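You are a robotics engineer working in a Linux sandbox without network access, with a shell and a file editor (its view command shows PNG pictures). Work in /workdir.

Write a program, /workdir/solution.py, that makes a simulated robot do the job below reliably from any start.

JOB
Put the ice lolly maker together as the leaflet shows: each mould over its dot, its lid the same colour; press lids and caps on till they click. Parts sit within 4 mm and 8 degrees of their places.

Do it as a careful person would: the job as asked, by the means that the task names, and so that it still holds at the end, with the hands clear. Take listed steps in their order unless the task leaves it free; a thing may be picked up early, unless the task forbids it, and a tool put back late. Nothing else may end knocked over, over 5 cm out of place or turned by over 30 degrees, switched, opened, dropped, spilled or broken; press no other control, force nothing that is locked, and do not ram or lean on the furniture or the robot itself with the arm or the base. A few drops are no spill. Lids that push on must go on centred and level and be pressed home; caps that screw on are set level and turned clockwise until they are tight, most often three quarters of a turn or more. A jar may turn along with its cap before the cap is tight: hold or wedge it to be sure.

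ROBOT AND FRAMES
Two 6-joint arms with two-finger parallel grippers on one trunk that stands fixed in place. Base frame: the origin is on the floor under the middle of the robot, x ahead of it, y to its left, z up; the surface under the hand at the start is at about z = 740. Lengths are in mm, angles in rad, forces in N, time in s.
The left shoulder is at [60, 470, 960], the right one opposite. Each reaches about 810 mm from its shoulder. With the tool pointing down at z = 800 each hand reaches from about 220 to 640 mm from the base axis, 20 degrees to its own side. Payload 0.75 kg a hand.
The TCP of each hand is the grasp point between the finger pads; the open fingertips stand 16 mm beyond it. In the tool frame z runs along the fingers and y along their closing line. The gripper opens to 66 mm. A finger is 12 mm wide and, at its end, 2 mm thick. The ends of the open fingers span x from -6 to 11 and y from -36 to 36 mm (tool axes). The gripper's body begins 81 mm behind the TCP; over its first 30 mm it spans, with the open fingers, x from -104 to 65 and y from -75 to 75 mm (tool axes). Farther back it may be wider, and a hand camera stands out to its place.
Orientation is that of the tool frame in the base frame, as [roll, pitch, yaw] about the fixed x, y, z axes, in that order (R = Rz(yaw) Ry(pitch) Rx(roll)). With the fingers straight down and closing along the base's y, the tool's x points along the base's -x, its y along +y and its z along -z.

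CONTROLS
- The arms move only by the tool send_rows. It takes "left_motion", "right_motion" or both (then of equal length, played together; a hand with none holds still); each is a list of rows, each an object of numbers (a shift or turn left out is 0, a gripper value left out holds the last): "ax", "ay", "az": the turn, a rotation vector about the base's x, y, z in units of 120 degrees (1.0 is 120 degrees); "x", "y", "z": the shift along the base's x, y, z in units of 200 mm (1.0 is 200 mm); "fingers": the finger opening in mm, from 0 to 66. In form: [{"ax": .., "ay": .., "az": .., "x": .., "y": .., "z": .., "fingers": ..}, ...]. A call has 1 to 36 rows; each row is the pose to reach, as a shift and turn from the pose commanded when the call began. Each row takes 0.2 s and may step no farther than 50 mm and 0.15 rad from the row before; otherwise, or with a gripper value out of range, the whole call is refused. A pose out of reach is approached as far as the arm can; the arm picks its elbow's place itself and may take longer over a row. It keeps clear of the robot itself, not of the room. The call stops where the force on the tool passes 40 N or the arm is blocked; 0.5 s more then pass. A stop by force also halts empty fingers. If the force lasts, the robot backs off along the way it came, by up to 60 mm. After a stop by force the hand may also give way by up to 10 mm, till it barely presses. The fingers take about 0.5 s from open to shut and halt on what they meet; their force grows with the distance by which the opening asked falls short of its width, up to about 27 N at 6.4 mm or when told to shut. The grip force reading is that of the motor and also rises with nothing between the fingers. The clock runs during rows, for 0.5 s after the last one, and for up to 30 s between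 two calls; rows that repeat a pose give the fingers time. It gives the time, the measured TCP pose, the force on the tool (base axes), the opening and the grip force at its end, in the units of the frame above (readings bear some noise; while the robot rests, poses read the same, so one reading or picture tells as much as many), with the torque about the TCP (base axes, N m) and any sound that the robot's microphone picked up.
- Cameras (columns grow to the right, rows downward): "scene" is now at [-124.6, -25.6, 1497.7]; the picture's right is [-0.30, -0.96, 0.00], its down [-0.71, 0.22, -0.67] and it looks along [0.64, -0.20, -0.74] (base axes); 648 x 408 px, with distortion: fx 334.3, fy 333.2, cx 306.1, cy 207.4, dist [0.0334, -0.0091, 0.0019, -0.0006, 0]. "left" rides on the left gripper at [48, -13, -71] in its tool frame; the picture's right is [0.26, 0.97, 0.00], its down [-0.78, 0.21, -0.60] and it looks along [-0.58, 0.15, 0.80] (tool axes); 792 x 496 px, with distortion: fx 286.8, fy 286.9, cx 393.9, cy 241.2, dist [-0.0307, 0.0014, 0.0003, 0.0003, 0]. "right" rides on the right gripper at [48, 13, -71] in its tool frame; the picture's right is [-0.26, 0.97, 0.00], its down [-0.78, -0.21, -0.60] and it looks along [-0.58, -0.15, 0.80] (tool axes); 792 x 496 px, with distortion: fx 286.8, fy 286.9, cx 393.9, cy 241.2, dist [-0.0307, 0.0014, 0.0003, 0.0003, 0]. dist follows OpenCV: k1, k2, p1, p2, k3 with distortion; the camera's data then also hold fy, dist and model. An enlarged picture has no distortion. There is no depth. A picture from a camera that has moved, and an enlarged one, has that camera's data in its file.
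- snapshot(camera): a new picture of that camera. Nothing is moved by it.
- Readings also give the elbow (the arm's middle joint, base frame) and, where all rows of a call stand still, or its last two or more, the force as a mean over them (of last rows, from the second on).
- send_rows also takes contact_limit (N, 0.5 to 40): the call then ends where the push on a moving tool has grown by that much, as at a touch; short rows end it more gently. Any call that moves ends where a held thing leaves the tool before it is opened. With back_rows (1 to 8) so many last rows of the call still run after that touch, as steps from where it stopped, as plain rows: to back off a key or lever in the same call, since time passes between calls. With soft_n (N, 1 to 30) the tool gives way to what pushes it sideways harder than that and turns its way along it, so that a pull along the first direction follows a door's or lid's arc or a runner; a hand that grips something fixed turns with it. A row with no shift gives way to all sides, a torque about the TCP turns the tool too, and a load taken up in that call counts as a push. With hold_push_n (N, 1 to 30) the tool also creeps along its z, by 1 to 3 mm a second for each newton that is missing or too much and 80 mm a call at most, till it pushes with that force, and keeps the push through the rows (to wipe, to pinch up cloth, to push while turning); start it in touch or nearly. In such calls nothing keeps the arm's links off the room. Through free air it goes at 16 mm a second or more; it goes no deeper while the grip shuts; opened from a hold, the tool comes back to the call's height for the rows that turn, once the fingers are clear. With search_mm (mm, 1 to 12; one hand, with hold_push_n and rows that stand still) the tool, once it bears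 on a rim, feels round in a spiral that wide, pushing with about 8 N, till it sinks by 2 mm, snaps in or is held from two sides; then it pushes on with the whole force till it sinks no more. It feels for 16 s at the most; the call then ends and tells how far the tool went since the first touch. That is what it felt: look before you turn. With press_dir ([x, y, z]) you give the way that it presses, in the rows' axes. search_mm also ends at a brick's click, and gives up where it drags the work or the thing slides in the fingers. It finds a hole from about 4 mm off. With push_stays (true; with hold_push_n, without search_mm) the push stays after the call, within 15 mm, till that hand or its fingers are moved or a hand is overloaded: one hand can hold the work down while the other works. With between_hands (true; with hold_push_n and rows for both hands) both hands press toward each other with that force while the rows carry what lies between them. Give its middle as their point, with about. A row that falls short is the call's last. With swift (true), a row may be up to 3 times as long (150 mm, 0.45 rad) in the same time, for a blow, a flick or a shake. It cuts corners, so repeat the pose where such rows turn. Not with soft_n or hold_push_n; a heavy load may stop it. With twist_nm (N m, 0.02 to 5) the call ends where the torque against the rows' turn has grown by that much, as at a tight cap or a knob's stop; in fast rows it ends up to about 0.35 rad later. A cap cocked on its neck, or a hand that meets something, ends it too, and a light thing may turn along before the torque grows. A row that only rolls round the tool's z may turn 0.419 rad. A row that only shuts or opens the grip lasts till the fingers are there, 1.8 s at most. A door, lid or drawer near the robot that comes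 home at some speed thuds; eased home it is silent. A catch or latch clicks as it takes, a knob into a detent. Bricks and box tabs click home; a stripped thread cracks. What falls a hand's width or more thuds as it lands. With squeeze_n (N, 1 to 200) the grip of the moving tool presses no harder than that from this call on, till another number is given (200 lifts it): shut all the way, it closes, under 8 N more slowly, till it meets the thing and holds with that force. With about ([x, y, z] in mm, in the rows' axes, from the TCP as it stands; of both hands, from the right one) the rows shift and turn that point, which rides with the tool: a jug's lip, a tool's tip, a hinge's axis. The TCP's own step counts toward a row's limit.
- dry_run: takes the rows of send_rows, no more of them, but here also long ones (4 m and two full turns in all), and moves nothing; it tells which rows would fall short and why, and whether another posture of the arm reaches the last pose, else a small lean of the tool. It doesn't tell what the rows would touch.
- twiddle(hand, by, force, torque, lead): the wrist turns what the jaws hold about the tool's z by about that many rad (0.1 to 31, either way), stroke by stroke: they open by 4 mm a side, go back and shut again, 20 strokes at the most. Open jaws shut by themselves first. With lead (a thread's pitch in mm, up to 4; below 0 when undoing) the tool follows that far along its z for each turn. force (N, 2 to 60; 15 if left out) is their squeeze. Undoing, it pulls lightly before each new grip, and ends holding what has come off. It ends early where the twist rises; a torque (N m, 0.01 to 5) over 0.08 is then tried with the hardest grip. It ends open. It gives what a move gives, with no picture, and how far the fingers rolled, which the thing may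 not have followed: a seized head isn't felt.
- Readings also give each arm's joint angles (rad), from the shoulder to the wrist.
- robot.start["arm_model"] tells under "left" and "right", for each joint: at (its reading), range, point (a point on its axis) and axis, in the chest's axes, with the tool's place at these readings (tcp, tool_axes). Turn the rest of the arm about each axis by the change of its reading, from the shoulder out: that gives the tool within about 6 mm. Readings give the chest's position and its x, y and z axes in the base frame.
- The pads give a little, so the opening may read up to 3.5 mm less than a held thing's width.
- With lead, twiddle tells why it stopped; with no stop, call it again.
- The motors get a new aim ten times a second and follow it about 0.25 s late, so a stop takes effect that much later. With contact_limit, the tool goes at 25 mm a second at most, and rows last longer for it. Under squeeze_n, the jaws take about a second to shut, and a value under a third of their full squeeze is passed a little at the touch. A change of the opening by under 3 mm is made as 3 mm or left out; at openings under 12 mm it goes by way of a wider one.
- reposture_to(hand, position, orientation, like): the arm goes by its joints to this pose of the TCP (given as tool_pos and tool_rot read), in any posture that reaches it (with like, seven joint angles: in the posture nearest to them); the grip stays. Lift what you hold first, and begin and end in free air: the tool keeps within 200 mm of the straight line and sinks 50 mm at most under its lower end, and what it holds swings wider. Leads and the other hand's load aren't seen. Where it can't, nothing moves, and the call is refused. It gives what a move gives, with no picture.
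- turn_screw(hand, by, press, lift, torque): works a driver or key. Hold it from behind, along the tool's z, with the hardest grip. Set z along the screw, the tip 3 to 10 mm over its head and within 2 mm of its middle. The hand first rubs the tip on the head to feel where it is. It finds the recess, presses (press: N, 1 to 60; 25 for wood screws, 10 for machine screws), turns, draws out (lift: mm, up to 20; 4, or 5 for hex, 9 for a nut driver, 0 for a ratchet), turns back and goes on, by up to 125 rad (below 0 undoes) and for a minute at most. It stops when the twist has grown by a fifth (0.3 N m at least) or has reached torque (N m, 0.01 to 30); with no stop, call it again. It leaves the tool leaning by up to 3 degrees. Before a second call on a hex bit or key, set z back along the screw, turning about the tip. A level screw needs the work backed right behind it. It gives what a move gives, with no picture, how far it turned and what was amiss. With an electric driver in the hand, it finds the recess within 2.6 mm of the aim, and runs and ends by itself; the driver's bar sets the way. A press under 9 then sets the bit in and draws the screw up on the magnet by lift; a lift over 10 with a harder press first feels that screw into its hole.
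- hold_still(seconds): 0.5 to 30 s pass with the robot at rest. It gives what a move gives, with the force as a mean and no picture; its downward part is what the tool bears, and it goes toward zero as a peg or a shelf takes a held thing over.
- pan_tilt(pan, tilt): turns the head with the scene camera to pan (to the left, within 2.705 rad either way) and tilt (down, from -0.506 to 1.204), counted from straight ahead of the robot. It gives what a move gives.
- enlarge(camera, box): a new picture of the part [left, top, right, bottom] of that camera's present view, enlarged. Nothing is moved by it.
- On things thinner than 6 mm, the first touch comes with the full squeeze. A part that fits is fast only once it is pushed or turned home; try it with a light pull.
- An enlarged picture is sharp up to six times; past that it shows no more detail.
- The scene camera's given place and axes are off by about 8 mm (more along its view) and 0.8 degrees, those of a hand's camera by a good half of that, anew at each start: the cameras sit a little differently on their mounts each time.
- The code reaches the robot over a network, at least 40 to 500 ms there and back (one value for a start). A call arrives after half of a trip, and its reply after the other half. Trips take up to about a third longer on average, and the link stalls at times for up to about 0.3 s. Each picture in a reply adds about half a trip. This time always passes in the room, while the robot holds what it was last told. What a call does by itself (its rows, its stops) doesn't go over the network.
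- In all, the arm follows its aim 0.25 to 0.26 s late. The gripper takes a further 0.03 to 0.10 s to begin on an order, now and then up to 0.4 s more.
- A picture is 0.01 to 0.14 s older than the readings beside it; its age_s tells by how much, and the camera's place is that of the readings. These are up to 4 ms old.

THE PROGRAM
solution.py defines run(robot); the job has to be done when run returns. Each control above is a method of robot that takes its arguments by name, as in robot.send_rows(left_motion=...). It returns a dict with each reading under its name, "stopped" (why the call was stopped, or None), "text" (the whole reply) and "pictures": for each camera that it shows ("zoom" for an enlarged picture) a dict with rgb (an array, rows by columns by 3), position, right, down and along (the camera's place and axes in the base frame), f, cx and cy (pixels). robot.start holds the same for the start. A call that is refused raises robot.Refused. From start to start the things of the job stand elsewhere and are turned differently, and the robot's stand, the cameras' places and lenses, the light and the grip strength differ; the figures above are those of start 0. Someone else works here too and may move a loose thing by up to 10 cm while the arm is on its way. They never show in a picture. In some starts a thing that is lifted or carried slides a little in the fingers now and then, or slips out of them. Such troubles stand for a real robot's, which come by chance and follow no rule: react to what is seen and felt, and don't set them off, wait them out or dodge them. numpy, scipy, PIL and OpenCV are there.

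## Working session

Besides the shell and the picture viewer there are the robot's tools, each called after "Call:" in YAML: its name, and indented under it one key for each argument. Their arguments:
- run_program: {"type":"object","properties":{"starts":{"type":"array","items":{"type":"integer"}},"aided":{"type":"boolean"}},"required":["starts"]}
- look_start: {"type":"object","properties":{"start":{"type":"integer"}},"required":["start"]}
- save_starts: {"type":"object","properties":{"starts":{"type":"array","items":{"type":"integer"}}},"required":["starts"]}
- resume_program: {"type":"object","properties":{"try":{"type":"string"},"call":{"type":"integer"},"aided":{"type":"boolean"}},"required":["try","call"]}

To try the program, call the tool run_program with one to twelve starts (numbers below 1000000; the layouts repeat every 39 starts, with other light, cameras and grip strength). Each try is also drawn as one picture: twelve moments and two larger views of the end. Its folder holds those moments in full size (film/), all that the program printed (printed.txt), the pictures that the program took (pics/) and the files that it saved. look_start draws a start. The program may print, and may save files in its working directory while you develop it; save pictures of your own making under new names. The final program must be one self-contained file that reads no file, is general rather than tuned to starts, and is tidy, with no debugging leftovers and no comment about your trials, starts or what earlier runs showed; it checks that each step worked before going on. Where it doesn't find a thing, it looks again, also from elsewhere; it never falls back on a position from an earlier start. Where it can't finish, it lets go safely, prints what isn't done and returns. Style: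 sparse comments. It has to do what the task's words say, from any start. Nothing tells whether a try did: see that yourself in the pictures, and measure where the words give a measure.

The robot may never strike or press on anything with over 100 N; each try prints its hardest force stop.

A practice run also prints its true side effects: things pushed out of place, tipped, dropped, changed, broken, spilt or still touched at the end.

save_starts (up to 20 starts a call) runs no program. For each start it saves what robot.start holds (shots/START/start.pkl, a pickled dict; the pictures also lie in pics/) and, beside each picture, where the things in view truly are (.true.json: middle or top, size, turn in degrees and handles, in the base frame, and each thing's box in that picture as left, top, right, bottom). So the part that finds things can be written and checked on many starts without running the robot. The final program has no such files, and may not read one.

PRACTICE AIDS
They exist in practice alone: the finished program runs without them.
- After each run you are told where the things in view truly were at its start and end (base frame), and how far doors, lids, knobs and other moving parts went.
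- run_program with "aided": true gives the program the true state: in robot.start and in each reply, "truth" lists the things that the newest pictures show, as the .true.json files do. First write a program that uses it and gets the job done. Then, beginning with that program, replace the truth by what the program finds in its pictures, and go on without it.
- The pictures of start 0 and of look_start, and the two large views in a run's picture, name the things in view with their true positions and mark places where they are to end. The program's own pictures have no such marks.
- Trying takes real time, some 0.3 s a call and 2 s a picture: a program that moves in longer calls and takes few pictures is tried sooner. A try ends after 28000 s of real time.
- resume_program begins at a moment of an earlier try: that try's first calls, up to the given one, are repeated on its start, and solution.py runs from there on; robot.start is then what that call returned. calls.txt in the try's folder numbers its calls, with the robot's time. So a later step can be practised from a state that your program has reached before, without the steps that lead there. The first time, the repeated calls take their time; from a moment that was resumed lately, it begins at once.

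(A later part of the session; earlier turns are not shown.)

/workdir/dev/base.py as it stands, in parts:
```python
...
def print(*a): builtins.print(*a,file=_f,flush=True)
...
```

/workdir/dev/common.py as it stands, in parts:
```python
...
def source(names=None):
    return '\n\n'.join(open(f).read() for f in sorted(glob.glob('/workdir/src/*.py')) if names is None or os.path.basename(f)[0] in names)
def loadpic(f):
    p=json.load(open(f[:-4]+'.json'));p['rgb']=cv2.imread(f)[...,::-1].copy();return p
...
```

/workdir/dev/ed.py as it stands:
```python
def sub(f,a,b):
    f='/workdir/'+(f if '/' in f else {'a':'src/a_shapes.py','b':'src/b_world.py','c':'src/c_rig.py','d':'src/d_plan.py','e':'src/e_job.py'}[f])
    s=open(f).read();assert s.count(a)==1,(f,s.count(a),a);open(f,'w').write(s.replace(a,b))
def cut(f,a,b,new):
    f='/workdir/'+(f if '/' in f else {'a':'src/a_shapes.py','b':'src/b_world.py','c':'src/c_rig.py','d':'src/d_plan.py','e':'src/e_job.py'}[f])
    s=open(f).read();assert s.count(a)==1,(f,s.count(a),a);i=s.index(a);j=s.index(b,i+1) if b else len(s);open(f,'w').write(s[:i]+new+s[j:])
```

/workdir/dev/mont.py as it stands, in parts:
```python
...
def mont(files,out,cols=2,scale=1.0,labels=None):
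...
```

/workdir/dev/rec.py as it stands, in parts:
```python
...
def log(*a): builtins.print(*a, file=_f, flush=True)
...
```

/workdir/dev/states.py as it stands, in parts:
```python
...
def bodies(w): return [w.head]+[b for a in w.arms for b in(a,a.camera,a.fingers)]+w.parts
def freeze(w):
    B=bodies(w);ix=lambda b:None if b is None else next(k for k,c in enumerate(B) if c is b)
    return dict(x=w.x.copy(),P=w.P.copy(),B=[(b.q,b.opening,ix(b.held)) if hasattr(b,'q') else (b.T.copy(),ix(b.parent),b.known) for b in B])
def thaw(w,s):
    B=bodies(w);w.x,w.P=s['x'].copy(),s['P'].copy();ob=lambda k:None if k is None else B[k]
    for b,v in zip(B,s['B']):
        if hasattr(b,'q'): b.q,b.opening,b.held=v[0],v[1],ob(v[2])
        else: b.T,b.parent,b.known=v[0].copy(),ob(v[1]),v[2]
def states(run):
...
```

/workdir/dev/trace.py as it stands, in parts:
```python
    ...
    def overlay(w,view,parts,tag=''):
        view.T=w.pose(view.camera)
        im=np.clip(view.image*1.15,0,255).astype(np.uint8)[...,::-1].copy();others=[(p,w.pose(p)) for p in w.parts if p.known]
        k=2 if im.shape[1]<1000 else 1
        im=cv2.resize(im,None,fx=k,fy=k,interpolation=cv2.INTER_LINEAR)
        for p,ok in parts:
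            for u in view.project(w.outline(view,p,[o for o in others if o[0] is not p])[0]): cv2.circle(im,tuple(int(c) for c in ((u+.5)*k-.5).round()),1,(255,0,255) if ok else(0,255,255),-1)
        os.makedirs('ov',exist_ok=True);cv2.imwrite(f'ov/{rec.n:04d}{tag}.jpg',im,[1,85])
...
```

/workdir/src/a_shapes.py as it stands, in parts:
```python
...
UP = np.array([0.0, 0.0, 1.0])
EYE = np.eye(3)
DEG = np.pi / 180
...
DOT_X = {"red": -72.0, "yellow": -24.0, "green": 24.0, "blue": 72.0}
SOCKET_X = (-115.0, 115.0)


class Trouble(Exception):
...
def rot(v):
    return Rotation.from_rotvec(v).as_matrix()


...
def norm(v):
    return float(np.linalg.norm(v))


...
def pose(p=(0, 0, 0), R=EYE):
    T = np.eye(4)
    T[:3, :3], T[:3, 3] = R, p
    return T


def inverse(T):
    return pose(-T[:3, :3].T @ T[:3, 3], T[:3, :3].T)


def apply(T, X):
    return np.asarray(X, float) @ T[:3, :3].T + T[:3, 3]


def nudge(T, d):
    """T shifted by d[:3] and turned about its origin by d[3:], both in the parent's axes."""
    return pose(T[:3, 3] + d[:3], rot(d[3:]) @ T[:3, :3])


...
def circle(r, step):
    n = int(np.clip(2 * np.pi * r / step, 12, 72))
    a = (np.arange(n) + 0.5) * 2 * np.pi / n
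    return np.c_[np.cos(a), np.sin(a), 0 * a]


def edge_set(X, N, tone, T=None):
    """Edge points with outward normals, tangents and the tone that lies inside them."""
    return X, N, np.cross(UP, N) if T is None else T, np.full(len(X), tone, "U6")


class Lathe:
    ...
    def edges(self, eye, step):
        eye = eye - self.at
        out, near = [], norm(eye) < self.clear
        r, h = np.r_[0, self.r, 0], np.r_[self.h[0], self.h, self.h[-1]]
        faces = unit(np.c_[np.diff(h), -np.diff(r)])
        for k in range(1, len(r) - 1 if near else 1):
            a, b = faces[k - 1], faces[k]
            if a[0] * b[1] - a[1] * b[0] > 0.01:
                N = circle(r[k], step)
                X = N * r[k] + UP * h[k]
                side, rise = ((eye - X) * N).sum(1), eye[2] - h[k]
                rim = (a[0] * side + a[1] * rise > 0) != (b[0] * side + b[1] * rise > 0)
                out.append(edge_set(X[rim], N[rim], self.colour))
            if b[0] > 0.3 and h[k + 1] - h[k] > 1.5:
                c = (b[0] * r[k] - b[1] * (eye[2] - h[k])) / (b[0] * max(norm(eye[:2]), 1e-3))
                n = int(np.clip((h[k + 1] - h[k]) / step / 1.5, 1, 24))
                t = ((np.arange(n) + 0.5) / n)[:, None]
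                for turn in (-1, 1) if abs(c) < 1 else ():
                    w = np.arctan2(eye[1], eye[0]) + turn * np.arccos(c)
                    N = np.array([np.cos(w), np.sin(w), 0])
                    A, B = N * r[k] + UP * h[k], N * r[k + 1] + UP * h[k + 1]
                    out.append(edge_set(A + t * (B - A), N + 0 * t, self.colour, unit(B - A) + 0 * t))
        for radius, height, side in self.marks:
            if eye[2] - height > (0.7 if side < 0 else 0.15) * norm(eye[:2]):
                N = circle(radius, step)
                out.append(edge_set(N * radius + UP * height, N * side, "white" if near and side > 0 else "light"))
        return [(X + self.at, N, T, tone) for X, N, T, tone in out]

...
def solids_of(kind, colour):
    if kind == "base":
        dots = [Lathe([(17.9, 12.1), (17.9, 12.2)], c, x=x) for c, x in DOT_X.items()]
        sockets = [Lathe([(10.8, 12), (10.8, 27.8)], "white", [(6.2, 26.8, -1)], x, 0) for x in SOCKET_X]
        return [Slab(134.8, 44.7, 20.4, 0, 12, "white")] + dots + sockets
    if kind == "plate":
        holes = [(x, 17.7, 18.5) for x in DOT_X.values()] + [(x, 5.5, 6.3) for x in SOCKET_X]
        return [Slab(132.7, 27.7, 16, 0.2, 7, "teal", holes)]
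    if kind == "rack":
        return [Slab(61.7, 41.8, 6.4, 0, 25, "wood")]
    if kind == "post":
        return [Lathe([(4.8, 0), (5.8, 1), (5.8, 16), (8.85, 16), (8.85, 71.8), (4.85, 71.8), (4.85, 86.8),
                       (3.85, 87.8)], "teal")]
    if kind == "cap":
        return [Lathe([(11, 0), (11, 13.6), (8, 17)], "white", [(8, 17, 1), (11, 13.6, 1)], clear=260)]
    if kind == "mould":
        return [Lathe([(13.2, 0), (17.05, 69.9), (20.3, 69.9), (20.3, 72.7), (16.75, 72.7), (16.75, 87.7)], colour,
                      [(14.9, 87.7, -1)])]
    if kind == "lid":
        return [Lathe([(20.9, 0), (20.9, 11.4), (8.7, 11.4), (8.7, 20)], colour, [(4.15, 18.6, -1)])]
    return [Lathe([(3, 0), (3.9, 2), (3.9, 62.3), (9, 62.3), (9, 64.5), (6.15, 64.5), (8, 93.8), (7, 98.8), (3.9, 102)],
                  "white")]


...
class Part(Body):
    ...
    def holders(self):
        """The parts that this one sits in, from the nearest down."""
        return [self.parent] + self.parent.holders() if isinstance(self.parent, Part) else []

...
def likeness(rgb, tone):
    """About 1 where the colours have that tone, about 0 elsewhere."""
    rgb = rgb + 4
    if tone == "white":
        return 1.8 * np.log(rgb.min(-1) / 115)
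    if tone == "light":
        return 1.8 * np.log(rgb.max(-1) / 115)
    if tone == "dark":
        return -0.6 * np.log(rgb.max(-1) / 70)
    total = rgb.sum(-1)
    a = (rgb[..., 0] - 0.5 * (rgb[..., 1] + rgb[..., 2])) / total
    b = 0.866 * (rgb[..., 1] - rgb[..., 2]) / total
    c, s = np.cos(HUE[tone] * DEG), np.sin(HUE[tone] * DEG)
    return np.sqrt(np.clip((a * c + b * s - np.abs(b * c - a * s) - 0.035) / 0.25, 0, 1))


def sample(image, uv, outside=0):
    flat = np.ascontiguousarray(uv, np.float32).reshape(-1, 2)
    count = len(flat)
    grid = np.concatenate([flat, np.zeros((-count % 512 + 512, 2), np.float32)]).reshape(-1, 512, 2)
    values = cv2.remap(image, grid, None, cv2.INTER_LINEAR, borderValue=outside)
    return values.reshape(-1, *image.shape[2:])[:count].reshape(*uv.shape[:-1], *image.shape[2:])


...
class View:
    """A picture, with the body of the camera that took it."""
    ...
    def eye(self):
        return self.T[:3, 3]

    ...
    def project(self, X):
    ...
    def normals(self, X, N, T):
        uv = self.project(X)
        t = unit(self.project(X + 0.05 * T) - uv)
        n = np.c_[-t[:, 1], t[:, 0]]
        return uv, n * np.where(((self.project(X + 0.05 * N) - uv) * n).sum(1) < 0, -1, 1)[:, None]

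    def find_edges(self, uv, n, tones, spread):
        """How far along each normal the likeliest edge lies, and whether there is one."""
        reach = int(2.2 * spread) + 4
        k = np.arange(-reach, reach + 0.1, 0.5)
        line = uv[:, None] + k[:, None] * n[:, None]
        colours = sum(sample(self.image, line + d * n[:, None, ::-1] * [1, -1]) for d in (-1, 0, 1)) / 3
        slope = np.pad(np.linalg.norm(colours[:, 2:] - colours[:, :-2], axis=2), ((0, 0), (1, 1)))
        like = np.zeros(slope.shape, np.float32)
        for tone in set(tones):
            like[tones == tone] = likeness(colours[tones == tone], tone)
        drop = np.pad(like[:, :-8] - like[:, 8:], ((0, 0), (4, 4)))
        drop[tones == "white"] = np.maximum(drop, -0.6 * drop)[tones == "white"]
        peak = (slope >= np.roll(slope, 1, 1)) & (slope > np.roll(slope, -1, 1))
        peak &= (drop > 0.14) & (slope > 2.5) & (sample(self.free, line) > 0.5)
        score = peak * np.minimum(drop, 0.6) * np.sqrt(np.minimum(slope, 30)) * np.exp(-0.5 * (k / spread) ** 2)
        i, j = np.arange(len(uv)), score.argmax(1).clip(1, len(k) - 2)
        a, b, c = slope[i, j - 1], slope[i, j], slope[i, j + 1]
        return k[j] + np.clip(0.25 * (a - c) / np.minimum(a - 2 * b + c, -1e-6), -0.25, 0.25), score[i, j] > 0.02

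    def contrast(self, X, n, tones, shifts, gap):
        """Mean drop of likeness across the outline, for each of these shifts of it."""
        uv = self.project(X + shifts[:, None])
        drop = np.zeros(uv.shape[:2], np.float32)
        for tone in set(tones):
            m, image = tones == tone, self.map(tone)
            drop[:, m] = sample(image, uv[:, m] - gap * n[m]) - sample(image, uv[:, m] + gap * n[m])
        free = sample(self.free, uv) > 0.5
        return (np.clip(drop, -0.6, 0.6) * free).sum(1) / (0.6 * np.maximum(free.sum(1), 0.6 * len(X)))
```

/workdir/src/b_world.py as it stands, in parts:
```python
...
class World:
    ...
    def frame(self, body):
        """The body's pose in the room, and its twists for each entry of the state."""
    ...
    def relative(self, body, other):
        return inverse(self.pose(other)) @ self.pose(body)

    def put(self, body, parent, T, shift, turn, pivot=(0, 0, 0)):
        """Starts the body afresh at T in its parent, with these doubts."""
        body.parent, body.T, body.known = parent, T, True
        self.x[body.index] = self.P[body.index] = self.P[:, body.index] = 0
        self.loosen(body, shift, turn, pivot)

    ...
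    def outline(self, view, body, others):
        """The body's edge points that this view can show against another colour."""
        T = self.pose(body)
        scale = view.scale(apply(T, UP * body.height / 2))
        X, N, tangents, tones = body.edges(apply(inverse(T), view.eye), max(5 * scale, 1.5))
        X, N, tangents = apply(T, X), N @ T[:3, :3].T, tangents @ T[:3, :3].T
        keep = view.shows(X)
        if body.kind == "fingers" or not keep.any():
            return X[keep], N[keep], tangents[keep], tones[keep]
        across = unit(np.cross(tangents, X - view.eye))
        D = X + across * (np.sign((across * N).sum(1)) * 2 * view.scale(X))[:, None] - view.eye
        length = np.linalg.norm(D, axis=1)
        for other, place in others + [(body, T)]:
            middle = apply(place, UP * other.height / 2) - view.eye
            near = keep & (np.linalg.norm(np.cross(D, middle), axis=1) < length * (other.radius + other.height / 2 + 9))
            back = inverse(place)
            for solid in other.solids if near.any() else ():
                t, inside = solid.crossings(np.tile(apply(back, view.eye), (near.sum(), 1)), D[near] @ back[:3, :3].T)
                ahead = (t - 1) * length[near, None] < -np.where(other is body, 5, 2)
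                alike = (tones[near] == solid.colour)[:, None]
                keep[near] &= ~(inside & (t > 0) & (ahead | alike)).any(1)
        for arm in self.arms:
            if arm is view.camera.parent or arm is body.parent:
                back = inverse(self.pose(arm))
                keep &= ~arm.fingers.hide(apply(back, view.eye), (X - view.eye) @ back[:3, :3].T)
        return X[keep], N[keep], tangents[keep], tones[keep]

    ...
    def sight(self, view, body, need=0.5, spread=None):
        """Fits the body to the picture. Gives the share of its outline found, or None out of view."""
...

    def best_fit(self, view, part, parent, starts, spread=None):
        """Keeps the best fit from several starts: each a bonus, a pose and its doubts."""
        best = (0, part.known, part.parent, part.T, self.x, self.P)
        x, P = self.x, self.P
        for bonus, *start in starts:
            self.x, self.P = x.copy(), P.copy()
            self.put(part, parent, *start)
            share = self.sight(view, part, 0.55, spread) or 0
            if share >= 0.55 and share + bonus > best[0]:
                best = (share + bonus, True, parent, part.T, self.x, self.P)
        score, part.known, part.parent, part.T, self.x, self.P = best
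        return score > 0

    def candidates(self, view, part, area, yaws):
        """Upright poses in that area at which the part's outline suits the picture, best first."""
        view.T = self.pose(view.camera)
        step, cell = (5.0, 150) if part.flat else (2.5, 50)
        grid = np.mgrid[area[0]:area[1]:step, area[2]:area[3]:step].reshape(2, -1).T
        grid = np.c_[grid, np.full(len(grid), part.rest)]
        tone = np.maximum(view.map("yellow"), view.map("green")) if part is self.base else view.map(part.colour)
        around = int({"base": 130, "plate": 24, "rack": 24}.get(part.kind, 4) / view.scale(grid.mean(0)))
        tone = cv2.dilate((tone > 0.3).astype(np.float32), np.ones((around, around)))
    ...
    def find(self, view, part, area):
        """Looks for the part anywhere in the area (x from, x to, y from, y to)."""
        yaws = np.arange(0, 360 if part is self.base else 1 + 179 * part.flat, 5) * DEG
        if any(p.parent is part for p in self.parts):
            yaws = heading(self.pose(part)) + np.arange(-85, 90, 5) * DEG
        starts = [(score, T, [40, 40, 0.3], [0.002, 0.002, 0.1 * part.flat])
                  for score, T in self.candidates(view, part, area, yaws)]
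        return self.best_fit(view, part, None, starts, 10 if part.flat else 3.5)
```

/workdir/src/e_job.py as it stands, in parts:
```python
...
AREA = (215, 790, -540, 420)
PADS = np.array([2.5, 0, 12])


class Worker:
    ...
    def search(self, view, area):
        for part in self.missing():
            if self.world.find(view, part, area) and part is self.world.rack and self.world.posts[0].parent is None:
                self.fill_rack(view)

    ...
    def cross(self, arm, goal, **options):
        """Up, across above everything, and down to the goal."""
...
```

```bash
cd /workdir/dev && python3 - <<'EOF'
from ed import *
sub('a','''                rim = (a[0] * side + a[1] * rise > 0) != (b[0] * side + b[1] * rise > 0)
''','''                under, over = a[0] * side + a[1] * rise > 0, b[0] * side + b[1] * rise > 0
                rim = under | over if self.colour == "grey" and a @ b < 0.75 else under != over
''')
sub('a','''(7, 98.8), (3.9, 102)],
                  "white")]''','''(7, 98.8), (3.9, 102)],
                  "grey")]''')
sub('a','''    if tone == "white":
        return 1.8''','''    if tone in ("white", "grey"):
        return 1.8''')
sub('a','''    """About 1 where the colours have that tone, about 0 elsewhere."""''','''    """About 1 where the colours have that tone, about 0 elsewhere. Grey is white that may lie in shade."""''')
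sub('a','''        peak = (slope >=''','''        drop[tones == "grey"] = 0.07 + np.abs(drop[tones == "grey"])
        peak = (slope >=''')
sub('a','''    def contrast(self''','''    def edge_distances(self):
        """For each of eight directions, how far off the nearest edge across it lies."""
        if "edges" not in self.maps:
            soft = np.log(cv2.GaussianBlur(self.image, (0, 0), 0.7) + 40) * 125
            dx, dy = (cv2.Sobel(soft, cv2.CV_32F, *order) for order in ((1, 0), (0, 1)))
            strongest = np.hypot(dx, dy).argmax(2)[..., None]
            dx, dy = (np.take_along_axis(d, strongest, 2)[..., 0] for d in (dx, dy))
            edges = cv2.Canny(dx.astype(np.int16), dy.astype(np.int16), 7, 12, L2gradient=True) > 0
            angle = np.arctan2(dy, dx)
            self.maps["edges"] = [cv2.distanceTransform(np.uint8(~edges | (np.abs(np.sin(angle - k * np.pi / 8)) > 0.36)),
                                                        cv2.DIST_L2, 3) for k in range(8)]
        return self.maps["edges"]

    def nearness(self, uv, n, blur):
        """How well each of several outlines with these normals lies on edges."""
        bins = np.round(np.arctan2(n[:, 1], n[:, 0]) * 8 / np.pi) % 8
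        far = [sample(image, uv[:, bins == k], 9) for k, image in enumerate(self.edge_distances())]
        return np.mean(1 / (1 + (np.concatenate(far, 1) / blur) ** 2), 1)

    def contrast(self''')
sub('b','''                alike = (tones[near] == solid.colour)[:, None]''','''                alike = (tones[near] == solid.colour)[:, None] & (solid.colour != "grey")''')
cut('b','    def best_fit(','    def candidates','''    def hunt(self, views, part):
        """Fits a part that may be anywhere within its own doubt, by a narrowing random search."""
        others = [(p, self.pose(p)) for p in self.parts if p.known and p is not part]
        variances, axes = np.linalg.eigh(self.P[part.index, part.index])
        axes = axes * np.sqrt(np.maximum(variances, 0))
        outlines, stiffness = [], np.zeros((6, 6))
        for view in views:
            view.T = self.pose(view.camera)
            X, N, tangents, _ = self.outline(view, part, others)
            if len(X) >= 12:
                X, N, tangents = (a[::len(X) // 130 + 1] for a in (X, N, tangents))
                uv, n = view.normals(X, N, tangents)
                rates = np.array([(view.project(X + 0.1 * (t[:3] + np.cross(t[3:], X))) - uv) * 10
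                                  for t in (self.frame(part)[1][:, part.index] @ axes).T])
                outlines.append((view, uv, n, rates))
                stiffness += (rates * n).sum(2) @ (rates * n).sum(2).T / len(X)
        if not outlines:
            return 0
        random = np.random.default_rng(0)
        tries = random.normal(size=(4000, 6)) * np.linspace(0, 1.5, 4000)[:, None]
        for blur in 3.0, 2.5, 2.0, 1.5, 1.2, 1.0:
            score = np.mean([view.nearness(uv + np.tensordot(tries, rates, 1), n, blur) for view, uv, n, rates in outlines], 0)
            best = tries[np.argsort(0.004 * (tries ** 2).sum(1) - score)[:int(20 * blur ** 2)]]
            scatter = np.linalg.cholesky(np.linalg.inv(4 * np.eye(6) + 8 * stiffness / blur ** 2))
            tries = np.r_[best, random.choice(best, 2500) + random.normal(size=(2500, 6)) @ scatter.T]
        self.x[part.index] += axes @ best[0]
        return np.mean([self.sight(view, part, 0.4, 2.0) or 0 for view, *_ in outlines])

    def best_fit(self, part, parent, starts, fit):
        """Keeps the best fit from several starts: each a bonus, a pose and its doubts."""
        best = (0, part.known, part.parent, part.T, self.x, self.P)
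        x, P = self.x, self.P
        for bonus, *start in starts:
            self.x, self.P = x.copy(), P.copy()
            self.put(part, parent, *start)
            share = fit() or 0
            if share >= 0.55 and share + bonus > best[0]:
                best = (share + bonus, True, parent, part.T, self.x, self.P)
        score, part.known, part.parent, part.T, self.x, self.P = best
        return score > 0

    def fit_held(self, views, part):
        """Fits a part that may have slid or turned between the fingers."""
        T = self.relative(part, part.parent)
        pivot = apply(inverse(T), PADS) * [part.flat, 0, 1]
        T[1, 3] -= apply(T, pivot)[1]
        for turns in (0,), (-0.2, 0.2, -0.45, 0.45):
            starts = [(0, pose(PADS, rot(EYE[1] * turn)) @ pose(-PADS) @ T, [2, 0.5, 2], [0.025, 0.06, 0.025], pivot)
                      for turn in turns]
            if self.best_fit(part, part.parent, starts, lambda: self.hunt(views, part)):
                return True
        return False

    def regain(self, view, part):
        """Fits a part that has slid a little on the table."""
        starts = [(0, nudge(self.pose(part), np.r_[0, 0, 0, UP * turn]), [7, 7, 0.3], [0.002, 0.002, 0.03])
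                  for turn in (0, -0.06, 0.06)]
        return self.best_fit(part, None, starts, lambda: self.sight(view, part, 0.55))

''')
sub('b','return self.best_fit(view, part, None, starts, 10 if part.flat else 3.5)','return self.best_fit(part, None, starts, lambda: self.sight(view, part, 0.55, 10 if part.flat else 3.5))')
sub('a','SOCKET_X = (-115.0, 115.0)\n','SOCKET_X = (-115.0, 115.0)\nPADS = np.array([2.5, 0, 12])\n')
sub('e','PADS = np.array([2.5, 0, 12])\n','')
EOF
cat > t_held.py <<'EOF'
from states import *
import time
exec(source('abc'))
run=sys.argv[1];S=states(run);kinds=sys.argv[2].split(',');N=int(sys.argv[3]);ims=[];rng=np.random.default_rng(1)
def load(n):
    w=World();thaw(w,S[n]);return w,View(loadpic(S[n]['file']),bodies(w)[S[n]['cam']])
for n in S:
    w,v=load(n);arm=v.camera.parent
    if not arm or not arm.held or arm.held.kind not in kinds: continue
    p=arm.held;views=[v]
    if n+1 in S and S[n+1]['cam']==0: views.append(View(loadpic(S[n+1]['file']),w.head))
    for u in views:
        for o in w.parts:
            if o.known and o is not p and (o is w.base or o.holders()[-1:]==[w.base]): w.sight(u,o)
    T0=w.relative(p,arm);sh=[];SS=w.sight
    w.sight=lambda *a:(sh.append(SS(*a)),sh[-1])[1]
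    t=time.time();ok=w.fit_held(views,p);t=time.time()-t;T=w.relative(p,arm);R=w.pose(arm)[:3,:3]
    out=f'{n} {p.name} {ok} {np.array(sh,float)} foot(tool) {T[:3,3].round(1)} axis {(T[:2,2]/DEG).round(1)} t{t:.1f} |'
    for u in views:
        u.T=w.pose(u.camera);X=w.outline(u,p,[(o,w.pose(o)) for o in w.parts if o.known and o is not p])[0];c=u.project(apply(w.pose(p),UP*p.height/2));k=3 if u is v else 2
        c=np.clip(((c)*k).astype(int)-[125,230],0,None);ims.append(overlay(u,[X],k)[c[1]:c[1]+460,c[0]:c[0]+250])
    st=freeze(w)
    for k in range(N):
        thaw(w,st);d=rng.normal(size=3)*[2.5,2.5,.08];p.T=pose(PADS+[d[0],0,d[1]],rot(EYE[1]*d[2]))@pose(-PADS)@T;w.x[p.index]=0
        ok=w.fit_held(views,p);out+=f' {norm((R@(w.relative(p,arm)-T)[:3,3])):.1f}'+'X'*(not ok)
    print(out,flush=True)
mont([np.ascontiguousarray(i) for i in ims[:18]],'/workdir/v/a.png',6,1)
EOF
python3 t_held.py 012 stick 6
```

```text
411 stick True [0.82] foot(tool) [42.7  0.1 89.7] axis [-26.6  -0.1] t0.2 | 0.0 0.0 0.0 0.0 0.0 0.0
413 stick True [0.82 0.85] foot(tool) [42.7  0.1 89.5] axis [-26.5  -0.1] t0.3 | 0.0 0.1 0.1 0.1 0.0 0.0
440 stick True [0.82] foot(tool) [30.9  0.8 95.2] axis [-18.3  -0.5] t0.1 | 0.0 0.0 0.0 0.0 0.0 0.0
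442 stick True [0.76 0.86] foot(tool) [30.9  0.8 95.2] axis [-18.2  -0.5] t0.2 | 0.1 0.0 0.0 0.0 0.0 0.0
475 stick True [0.8] foot(tool) [16.   0.5 97. ] axis [-9.1 -0.3] t0.1 | 0.0 0.1 0.1 0.1 0.0 0.1
477 stick True [0.9  0.88] foot(tool) [16.   0.5 97.5] axis [-9.3 -0.3] t0.3 | 0.0 0.1 0.0 0.0 0.1 0.0
492 stick False [0.5  0.15 0.57 0.08 0.52 0.15 0.45 0.09 0.45 0.23] foot(tool) [ 11.8  -0.8 101. ] axis [-5.4  0.9] t0.9 | 0.5X 6.5X 5.0X 6.7X 14.3X 8.8X
531 stick True [0.73] foot(tool) [ 8.  -0.9 97.8] axis [-3.9  0.5] t0.1 | 2.1 0.1 0.4 0.4 0.0 0.1
533 stick True [0.83 0.84] foot(tool) [ 7.9 -0.9 98.1] axis [-4.   0.4] t0.3 | 0.2 0.2 0.1 0.3 0.3 0.2
```

View /workdir/v/a.png

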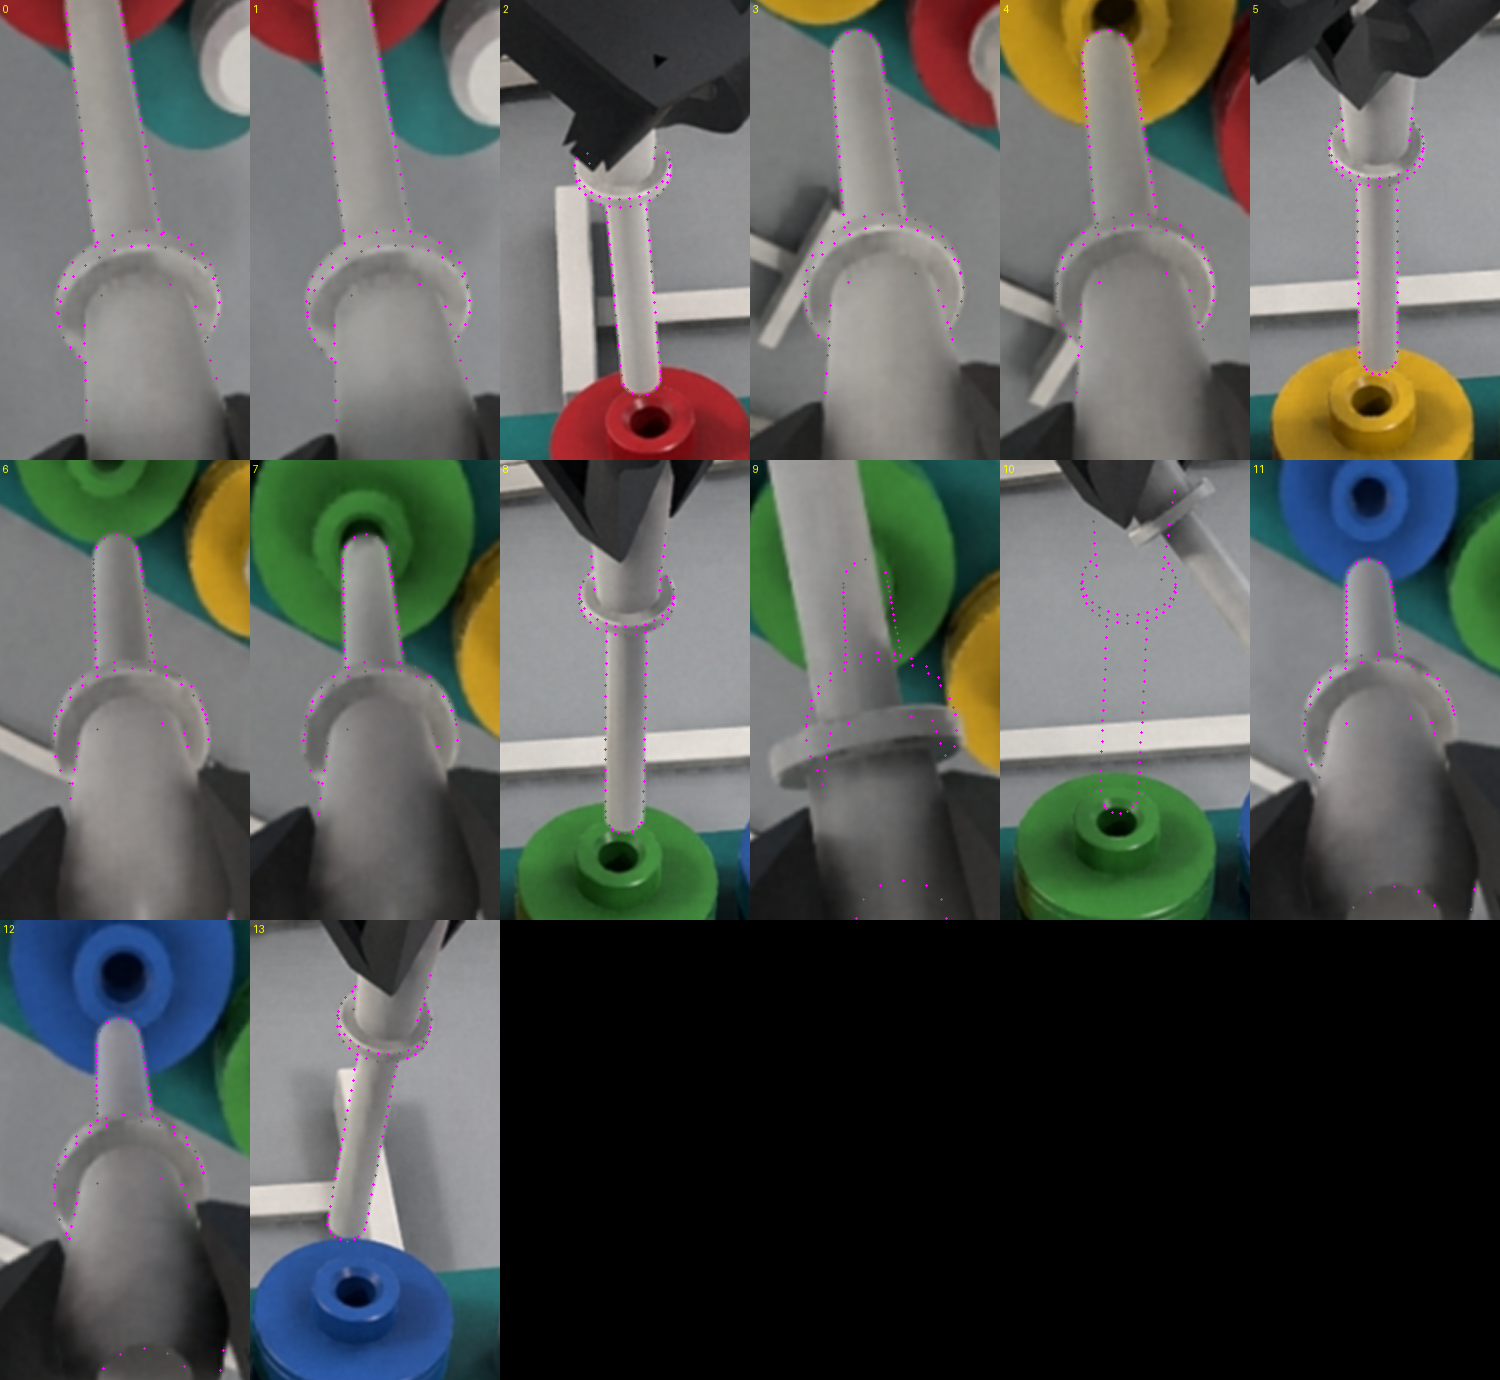

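```bash
cd /workdir/dev && python3 t_held.py 012 post,plate,cap,mould,lid 8 | cut -c1-150; python3 t_held.py 012 cap,lid 0 >/dev/null
```

```text
31 post True [0.91 0.96] foot(tool) [31.2 -0.2 60.6] axis [-26.9   0.3] t0.3 | 0.9 0.8 1.0 0.9 0.9 1.0 0.8 0.8
34 post True [0.95 1.  ] foot(tool) [32.5  0.  60.8] axis [-29.5  -0.2] t0.2 | 0.0 0.1 0.1 0.1 0.1 0.0 0.0 0.1
57 post True [0.89] foot(tool) [ 4.1  0.6 63.3] axis [-0.4 -0.6] t0.2 | 0.0 0.1 0.1 0.1 0.0 0.0 0.0 4.3
59 post True [0.85 1.  ] foot(tool) [ 4.2  0.5 63. ] axis [-0.5 -0.5] t0.2 | 0.1 0.1 0.0 0.1 0.0 0.0 0.0 0.1
90 plate True [0.97] foot(tool) [-35.   -0.2  40. ] axis [-29.2   0.7] t0.2 | 0.0 0.0 0.0 0.0 0.0 0.0 0.0 0.0
92 plate True [0.96 0.94] foot(tool) [-34.9  -0.3  40. ] axis [-29.2   0.7] t0.3 | 0.0 0.0 0.0 0.0 0.0 0.0 0.0 0.0
119 cap True [0.85] foot(tool) [ 3.9 -0.2 21. ] axis [-9.5  0.2] t0.1 | 0.2 0.1 0.0 0.2 0.1 0.1 0.1 0.2
121 cap True [0.67] foot(tool) [ 4.2 -0.  19.8] axis [-10.2  -0.6] t0.1 | 0.1 0.1 0.3 0.3 0.2 0.7 0.1 0.3
148 cap True [0.79] foot(tool) [ 3.9 -0.5 19.5] axis [-6.1  1.4] t0.2 | 0.5 0.2 0.2 0.6 0.5 0.5 0.5 0.4
150 cap True [0.9] foot(tool) [ 3.4 -0.4 19.4] axis [-4.2  1.6] t0.2 | 0.9 0.4 0.9 0.5 0.5 1.4 0.4 1.2
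177 blue mould True [0.92] foot(tool) [43.2 -0.6 82.9] axis [-28.7   0.5] t0.1 | 0.0 1.4 0.0 0.0 0.0 0.0 0.0 0.1
179 blue mould True [0.93] foot(tool) [43.4 -0.6 84.4] axis [-28.8   0.5] t0.1 | 0.0 0.2 0.0 0.1 0.0 1.3 0.1 1.5
204 green mould True [0.9] foot(tool) [25.7  0.5 90.3] axis [-16.7  -0.4] t0.2 | 0.0 0.0 0.0 0.0 0.0 0.0 0.0 0.0
206 green mould True [0.92] foot(tool) [26.   0.6 90.1] axis [-16.9  -0.4] t0.1 | 0.1 0.1 0.0 0.1 0.1 0.0 0.0 0.0
238 yellow mould True [0.96] foot(tool) [19.9 -0.2 91.7] axis [-11.7   0.1] t0.1 | 1.3 0.0 0.0 0.0 0.0 0.0 0.0 0.0
240 yellow mould True [0.95] foot(tool) [20.2 -0.3 91.6] axis [-11.9   0.2] t0.1 | 0.0 0.0 0.0 0.0 0.0 0.0 0.0 0.0
268 red mould True [0.97] foot(tool) [ 7.7  0.5 92.7] axis [-3.3 -0.4] t0.2 | 0.0 0.0 0.1 0.0 0.1 0.0 0.0 0.1
270 red mould True [0.96] foot(tool) [ 7.7  0.4 92.6] axis [-3.3 -0.3] t0.2 | 7.9 0.1 0.0 0.1 0.0 0.0 0.0 0.0
299 red lid True [0.94] foot(tool) [ 4.  0. 19.] axis [-20.1  -0.4] t0.1 | 0.0 0.0 0.0 0.0 0.0 0.0 0.0 0.0
301 red lid True [0.96] foot(tool) [ 4.1  0.  18.9] axis [-20.1  -0.3] t0.1 | 0.0 0.0 0.0 0.0 0.0 0.1 0.1 0.0
330 yellow lid True [0.96] foot(tool) [ 3.2 -0.  18.6] axis [-14.3   0.2] t0.2 | 0.0 0.0 0.0 0.0 0.0 0.0 0.0 0.0
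332 yellow lid True [0.95] foot(tool) [ 3.3  0.  18.4] axis [-14.2   0. ] t0.1 | 0.0 0.0 0.0 0.0 0.0 0.1 0.0 0.0
355 green lid True [0.87] foot(tool) [ 2.3  0.  20.4] axis [-5.5 -0. ] t0.2 | 0.1 0.0 0.0 0.0 0.1 0.0 0.0 0.1
357 green lid True [0.9] foot(tool) [ 2.4  0.  20.2] axis [-5.6 -0.1] t0.3 | 0.0 0.0 0.0 0.0 0.0 0.0 0.0 0.0
382 blue lid True [0.9] foot(tool) [ 3.7 -0.  19.7] axis [-8.4 -0.1] t0.1 | 0.0 0.0 0.0 0.0 0.0 0.0 0.0 0.0
384 blue lid True [0.89] foot(tool) [ 3.9 -0.  19.5] axis [-8.2  0.1] t0.1 | 0.0 0.0 0.0 0.0 0.0 0.0 0.0 0.0
```

View /workdir/v/a.png

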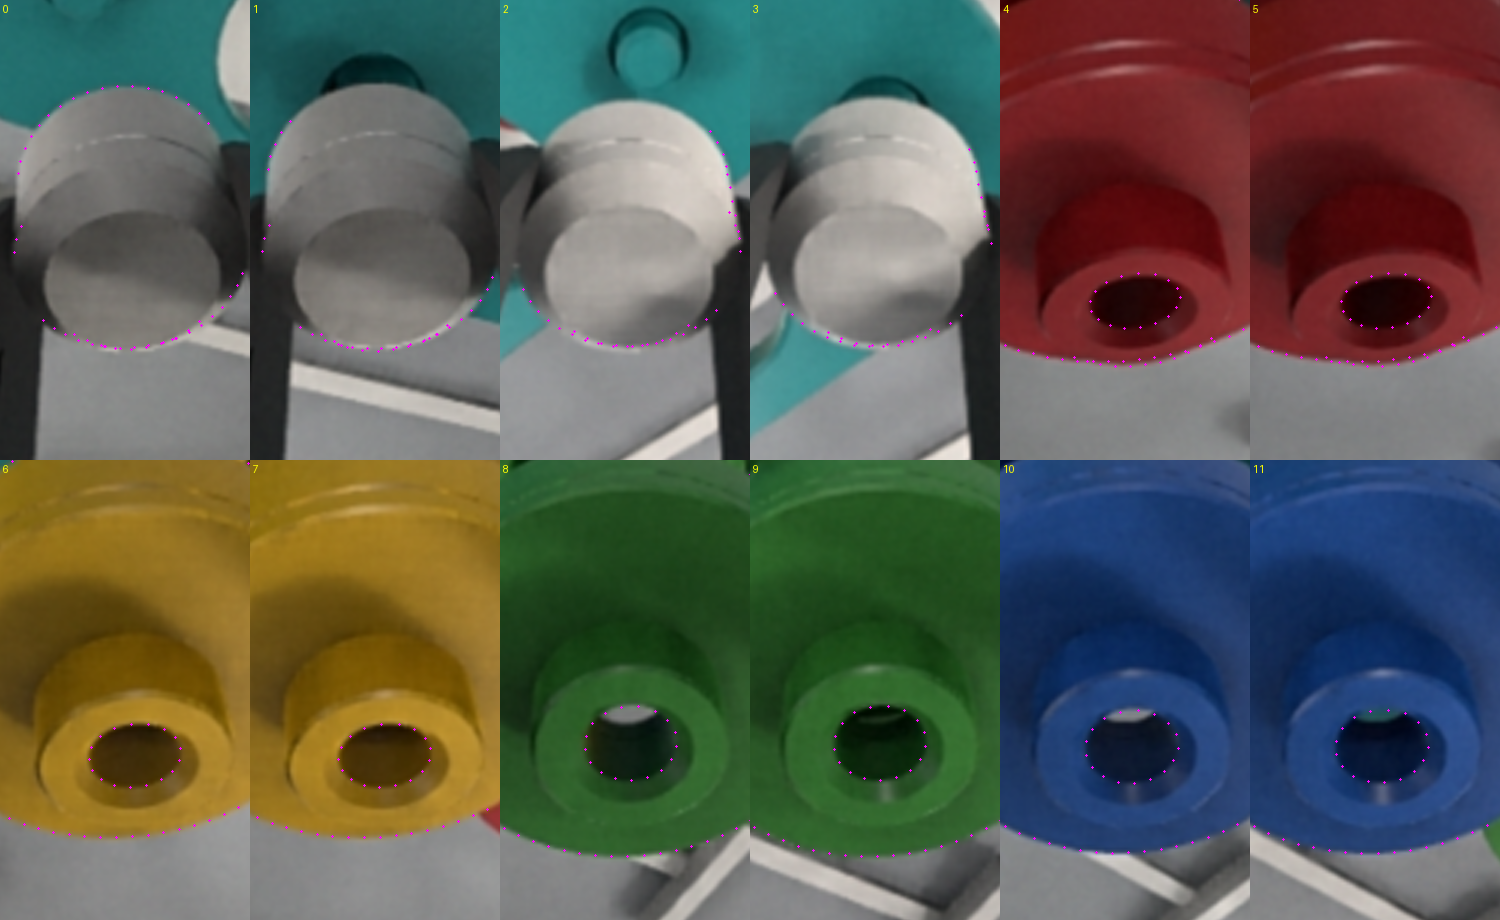

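```bash
cd /workdir/dev && python3 - <<'EOF'
from ed import *
sub('a','a @ b < 0.75','a @ b < 0.78')
sub('a','''            if eye[2] - height > (0.7 if side < 0 else 0.15) * norm(eye[:2]):
                N = circle(radius, step)
                out.append(edge_set(N * radius + UP * height, N * side, "white" if near and side > 0 else "light"))''','''            if eye[2] - height > 0.7 * norm(eye[:2]) if side < 0 else not near:
                N = circle(radius, step)
                out.append(edge_set(N * radius + UP * height, N * side, "light"))''')
sub('a','(8, 17)], "white", [(8, 17, 1)','(8, 17)], "grey", [(8, 17, 1)')
cut('b','    def best_fit(','    def regain','''    def best_fit(self, part, parent, starts, fit, need=0.55):
        """Keeps the best fit from several starts: each a bonus, a pose and its doubts."""
        best = (0, part.known, part.parent, part.T, self.x, self.P)
        x, P = self.x, self.P
        for bonus, *start in starts:
            self.x, self.P = x.copy(), P.copy()
            self.put(part, parent, *start)
            share = fit() or 0
            if share >= need and share + bonus > best[0]:
                best = (share + bonus, True, parent, part.T, self.x, self.P)
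        score, part.known, part.parent, part.T, self.x, self.P = best
        return score > 0

    def gripped(self, part, arm, turn=0.0):
        """The part's pose between the fingers, turned so much about their line, and its doubts."""
        T = pose(PADS, rot(EYE[1] * turn)) @ pose(-PADS) @ self.relative(part, arm)
        pivot = apply(inverse(T), PADS) * [part.flat, 0, 1]
        T[1, 3] -= apply(T, pivot)[1]
        return T, [2, 0.5, 2], [0.025, 0.06, 0.025], pivot

    def fit_held(self, views, part):
        """Fits a part that may have slid or turned between the fingers."""
        def fit():
            self.hunt(views, part)
            self.put(part, arm, *self.gripped(part, arm))
            shares = [self.sight(view, part, 0.4, 2.0) for view in self.hunt(views, part)]
            return np.mean([share for share in shares if share is not None] or 0)

        arm = part.parent
        return any(self.best_fit(part, arm, [(0, *self.gripped(part, arm, turn)) for turn in turns], fit, need)
                   for turns, need in (([0], 0.75), (np.arange(-5, 6) * 0.2, 0.62)))

''')
sub('b','''        if not outlines:
            return 0
''','''        if not outlines:
            return []
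''')
sub('b','''        return np.mean([self.sight(view, part, 0.4, 2.0) or 0 for view, *_ in outlines])
''','''        return [view for view, *_ in outlines]
''')
sub('b','"""Fits a part that may be anywhere within its own doubt, by a narrowing random search."""','"""Searches the part\'s own doubt for the pose that suits these views; gives the views that show it."""')
EOF
python3 t_held.py 012 post,cap,mould,stick 8 | cut -c1-190; python3 t_held.py 012 cap,post 0 >/dev/null
```

```text
31 post True [0.89 0.96] foot(tool) [31.2 -0.2 60.6] axis [-26.7   0.3] t0.3 | 0.8 0.6 0.8 0.6 0.7 0.6 0.8 0.9
34 post True [0.91 1.  ] foot(tool) [32.5  0.  60.6] axis [-29.3  -0.1] t0.2 | 0.1 0.0 0.0 0.1 0.1 0.0 0.1 0.1
57 post True [0.89] foot(tool) [ 4.1  0.6 63.2] axis [-0.4 -0.6] t0.1 | 0.0 0.0 0.0 0.1 0.1 0.0 0.0 0.0
59 post True [0.83 1.  ] foot(tool) [ 4.2  0.5 63.1] axis [-0.5 -0.5] t0.2 | 0.0 0.0 0.0 0.0 0.0 0.0 0.0 0.1
119 cap True [0.94] foot(tool) [ 3.9 -0.2 20.9] axis [-9.2  0.3] t0.2 | 0.1 0.1 0.1 0.1 0.2 0.1 0.1 0.1
121 cap True [0.87] foot(tool) [ 4.1 -0.1 19.8] axis [-8.4  0.3] t0.2 | 0.1 0.0 0.0 0.0 0.0 0.0 0.0 0.0
148 cap True [0.86] foot(tool) [ 2.7  0.1 20.4] axis [-3.1 -0.1] t0.2 | 0.1 0.1 0.1 0.0 0.1 0.1 0.0 0.1
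150 cap True [0.86] foot(tool) [ 2.8  0.1 20. ] axis [-2.9 -0.1] t0.1 | 0.1 0.0 0.0 0.1 0.0 0.0 0.1 0.0
177 blue mould True [0.92] foot(tool) [43.2 -0.6 82.9] axis [-28.7   0.5] t0.2 | 0.0 1.4 0.0 0.0 0.0 0.0 0.0 0.0
179 blue mould True [0.93] foot(tool) [43.3 -0.6 84.4] axis [-28.8   0.5] t0.2 | 0.1 0.1 0.0 0.0 0.0 0.0 0.0 0.0
204 green mould True [0.9] foot(tool) [25.7  0.5 90.3] axis [-16.7  -0.4] t0.1 | 0.0 0.0 0.0 0.0 0.1 0.0 0.0 0.0
206 green mould True [0.91] foot(tool) [26.2  0.6 90.1] axis [-17.   -0.4] t0.2 | 0.2 0.0 0.1 0.2 0.1 0.1 0.0 0.0
238 yellow mould True [0.97] foot(tool) [19.9 -0.2 91.7] axis [-11.7   0.1] t0.2 | 0.0 0.0 0.0 0.0 0.0 0.0 0.0 0.0
240 yellow mould True [0.95] foot(tool) [20.2 -0.3 91.6] axis [-11.9   0.2] t0.2 | 0.0 0.0 0.0 0.0 0.1 0.0 0.0 0.1
268 red mould True [0.97] foot(tool) [ 7.7  0.5 92.7] axis [-3.3 -0.4] t0.2 | 0.0 0.0 0.0 0.0 0.0 0.0 0.0 0.0
270 red mould True [0.97] foot(tool) [ 7.7  0.4 92.6] axis [-3.3 -0.3] t0.2 | 0.1 0.0 0.0 0.1 0.1 0.0 0.0 0.0
411 stick True [0.85] foot(tool) [42.7  0.1 89.7] axis [-26.6  -0.1] t0.2 | 0.0 0.0 0.0 0.0 0.0 0.0 0.0 0.0
413 stick True [0.82 0.88] foot(tool) [42.7  0.1 89.5] axis [-26.5  -0.1] t0.3 | 0.0 0.1 0.1 0.1 0.0 0.1 0.1 0.1
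440 stick True [0.84] foot(tool) [30.9  0.8 95.1] axis [-18.2  -0.5] t0.2 | 0.0 0.0 0.1 0.1 0.1 0.0 0.0 0.1
442 stick True [0.81 0.84] foot(tool) [30.8  0.8 95.1] axis [-18.2  -0.5] t0.3 | 0.0 0.0 0.0 0.0 0.0 0.0 0.0 0.0
475 stick True [0.79] foot(tool) [16.   0.5 97.1] axis [-9.1 -0.3] t0.2 | 0.0 0.0 0.0 0.0 0.0 0.1 0.1 0.1
477 stick True [0.9  0.88] foot(tool) [16.   0.5 97.6] axis [-9.3 -0.3] t0.3 | 0.1 0.0 0.0 0.0 0.0 0.0 0.0 0.0
492 stick False [0.52 0.14 0.6  0.38 0.67 0.44 0.55 0.33 0.64 0.04 0.59 0.09 0.52 0.14 0.52 0.15 0.46 0.23 0.4  0.26 0.41 0.26 0.58 0.33] foot(tool) [ 11.8  -0.8 101. ] axis [-5.4  0.9] t2.9
531 stick True [0.76] foot(tool) [ 8.  -0.9 97.7] axis [-3.8  0.5] t0.4 | 17.8 0.2 3.7 1.8 0.2 0.0 0.1 0.0
533 stick True [0.88 0.83] foot(tool) [ 7.9 -0.9 98. ] axis [-4.   0.4] t0.3 | 0.3 0.3 0.0 0.0 0.2 0.1 0.1 0.2
```

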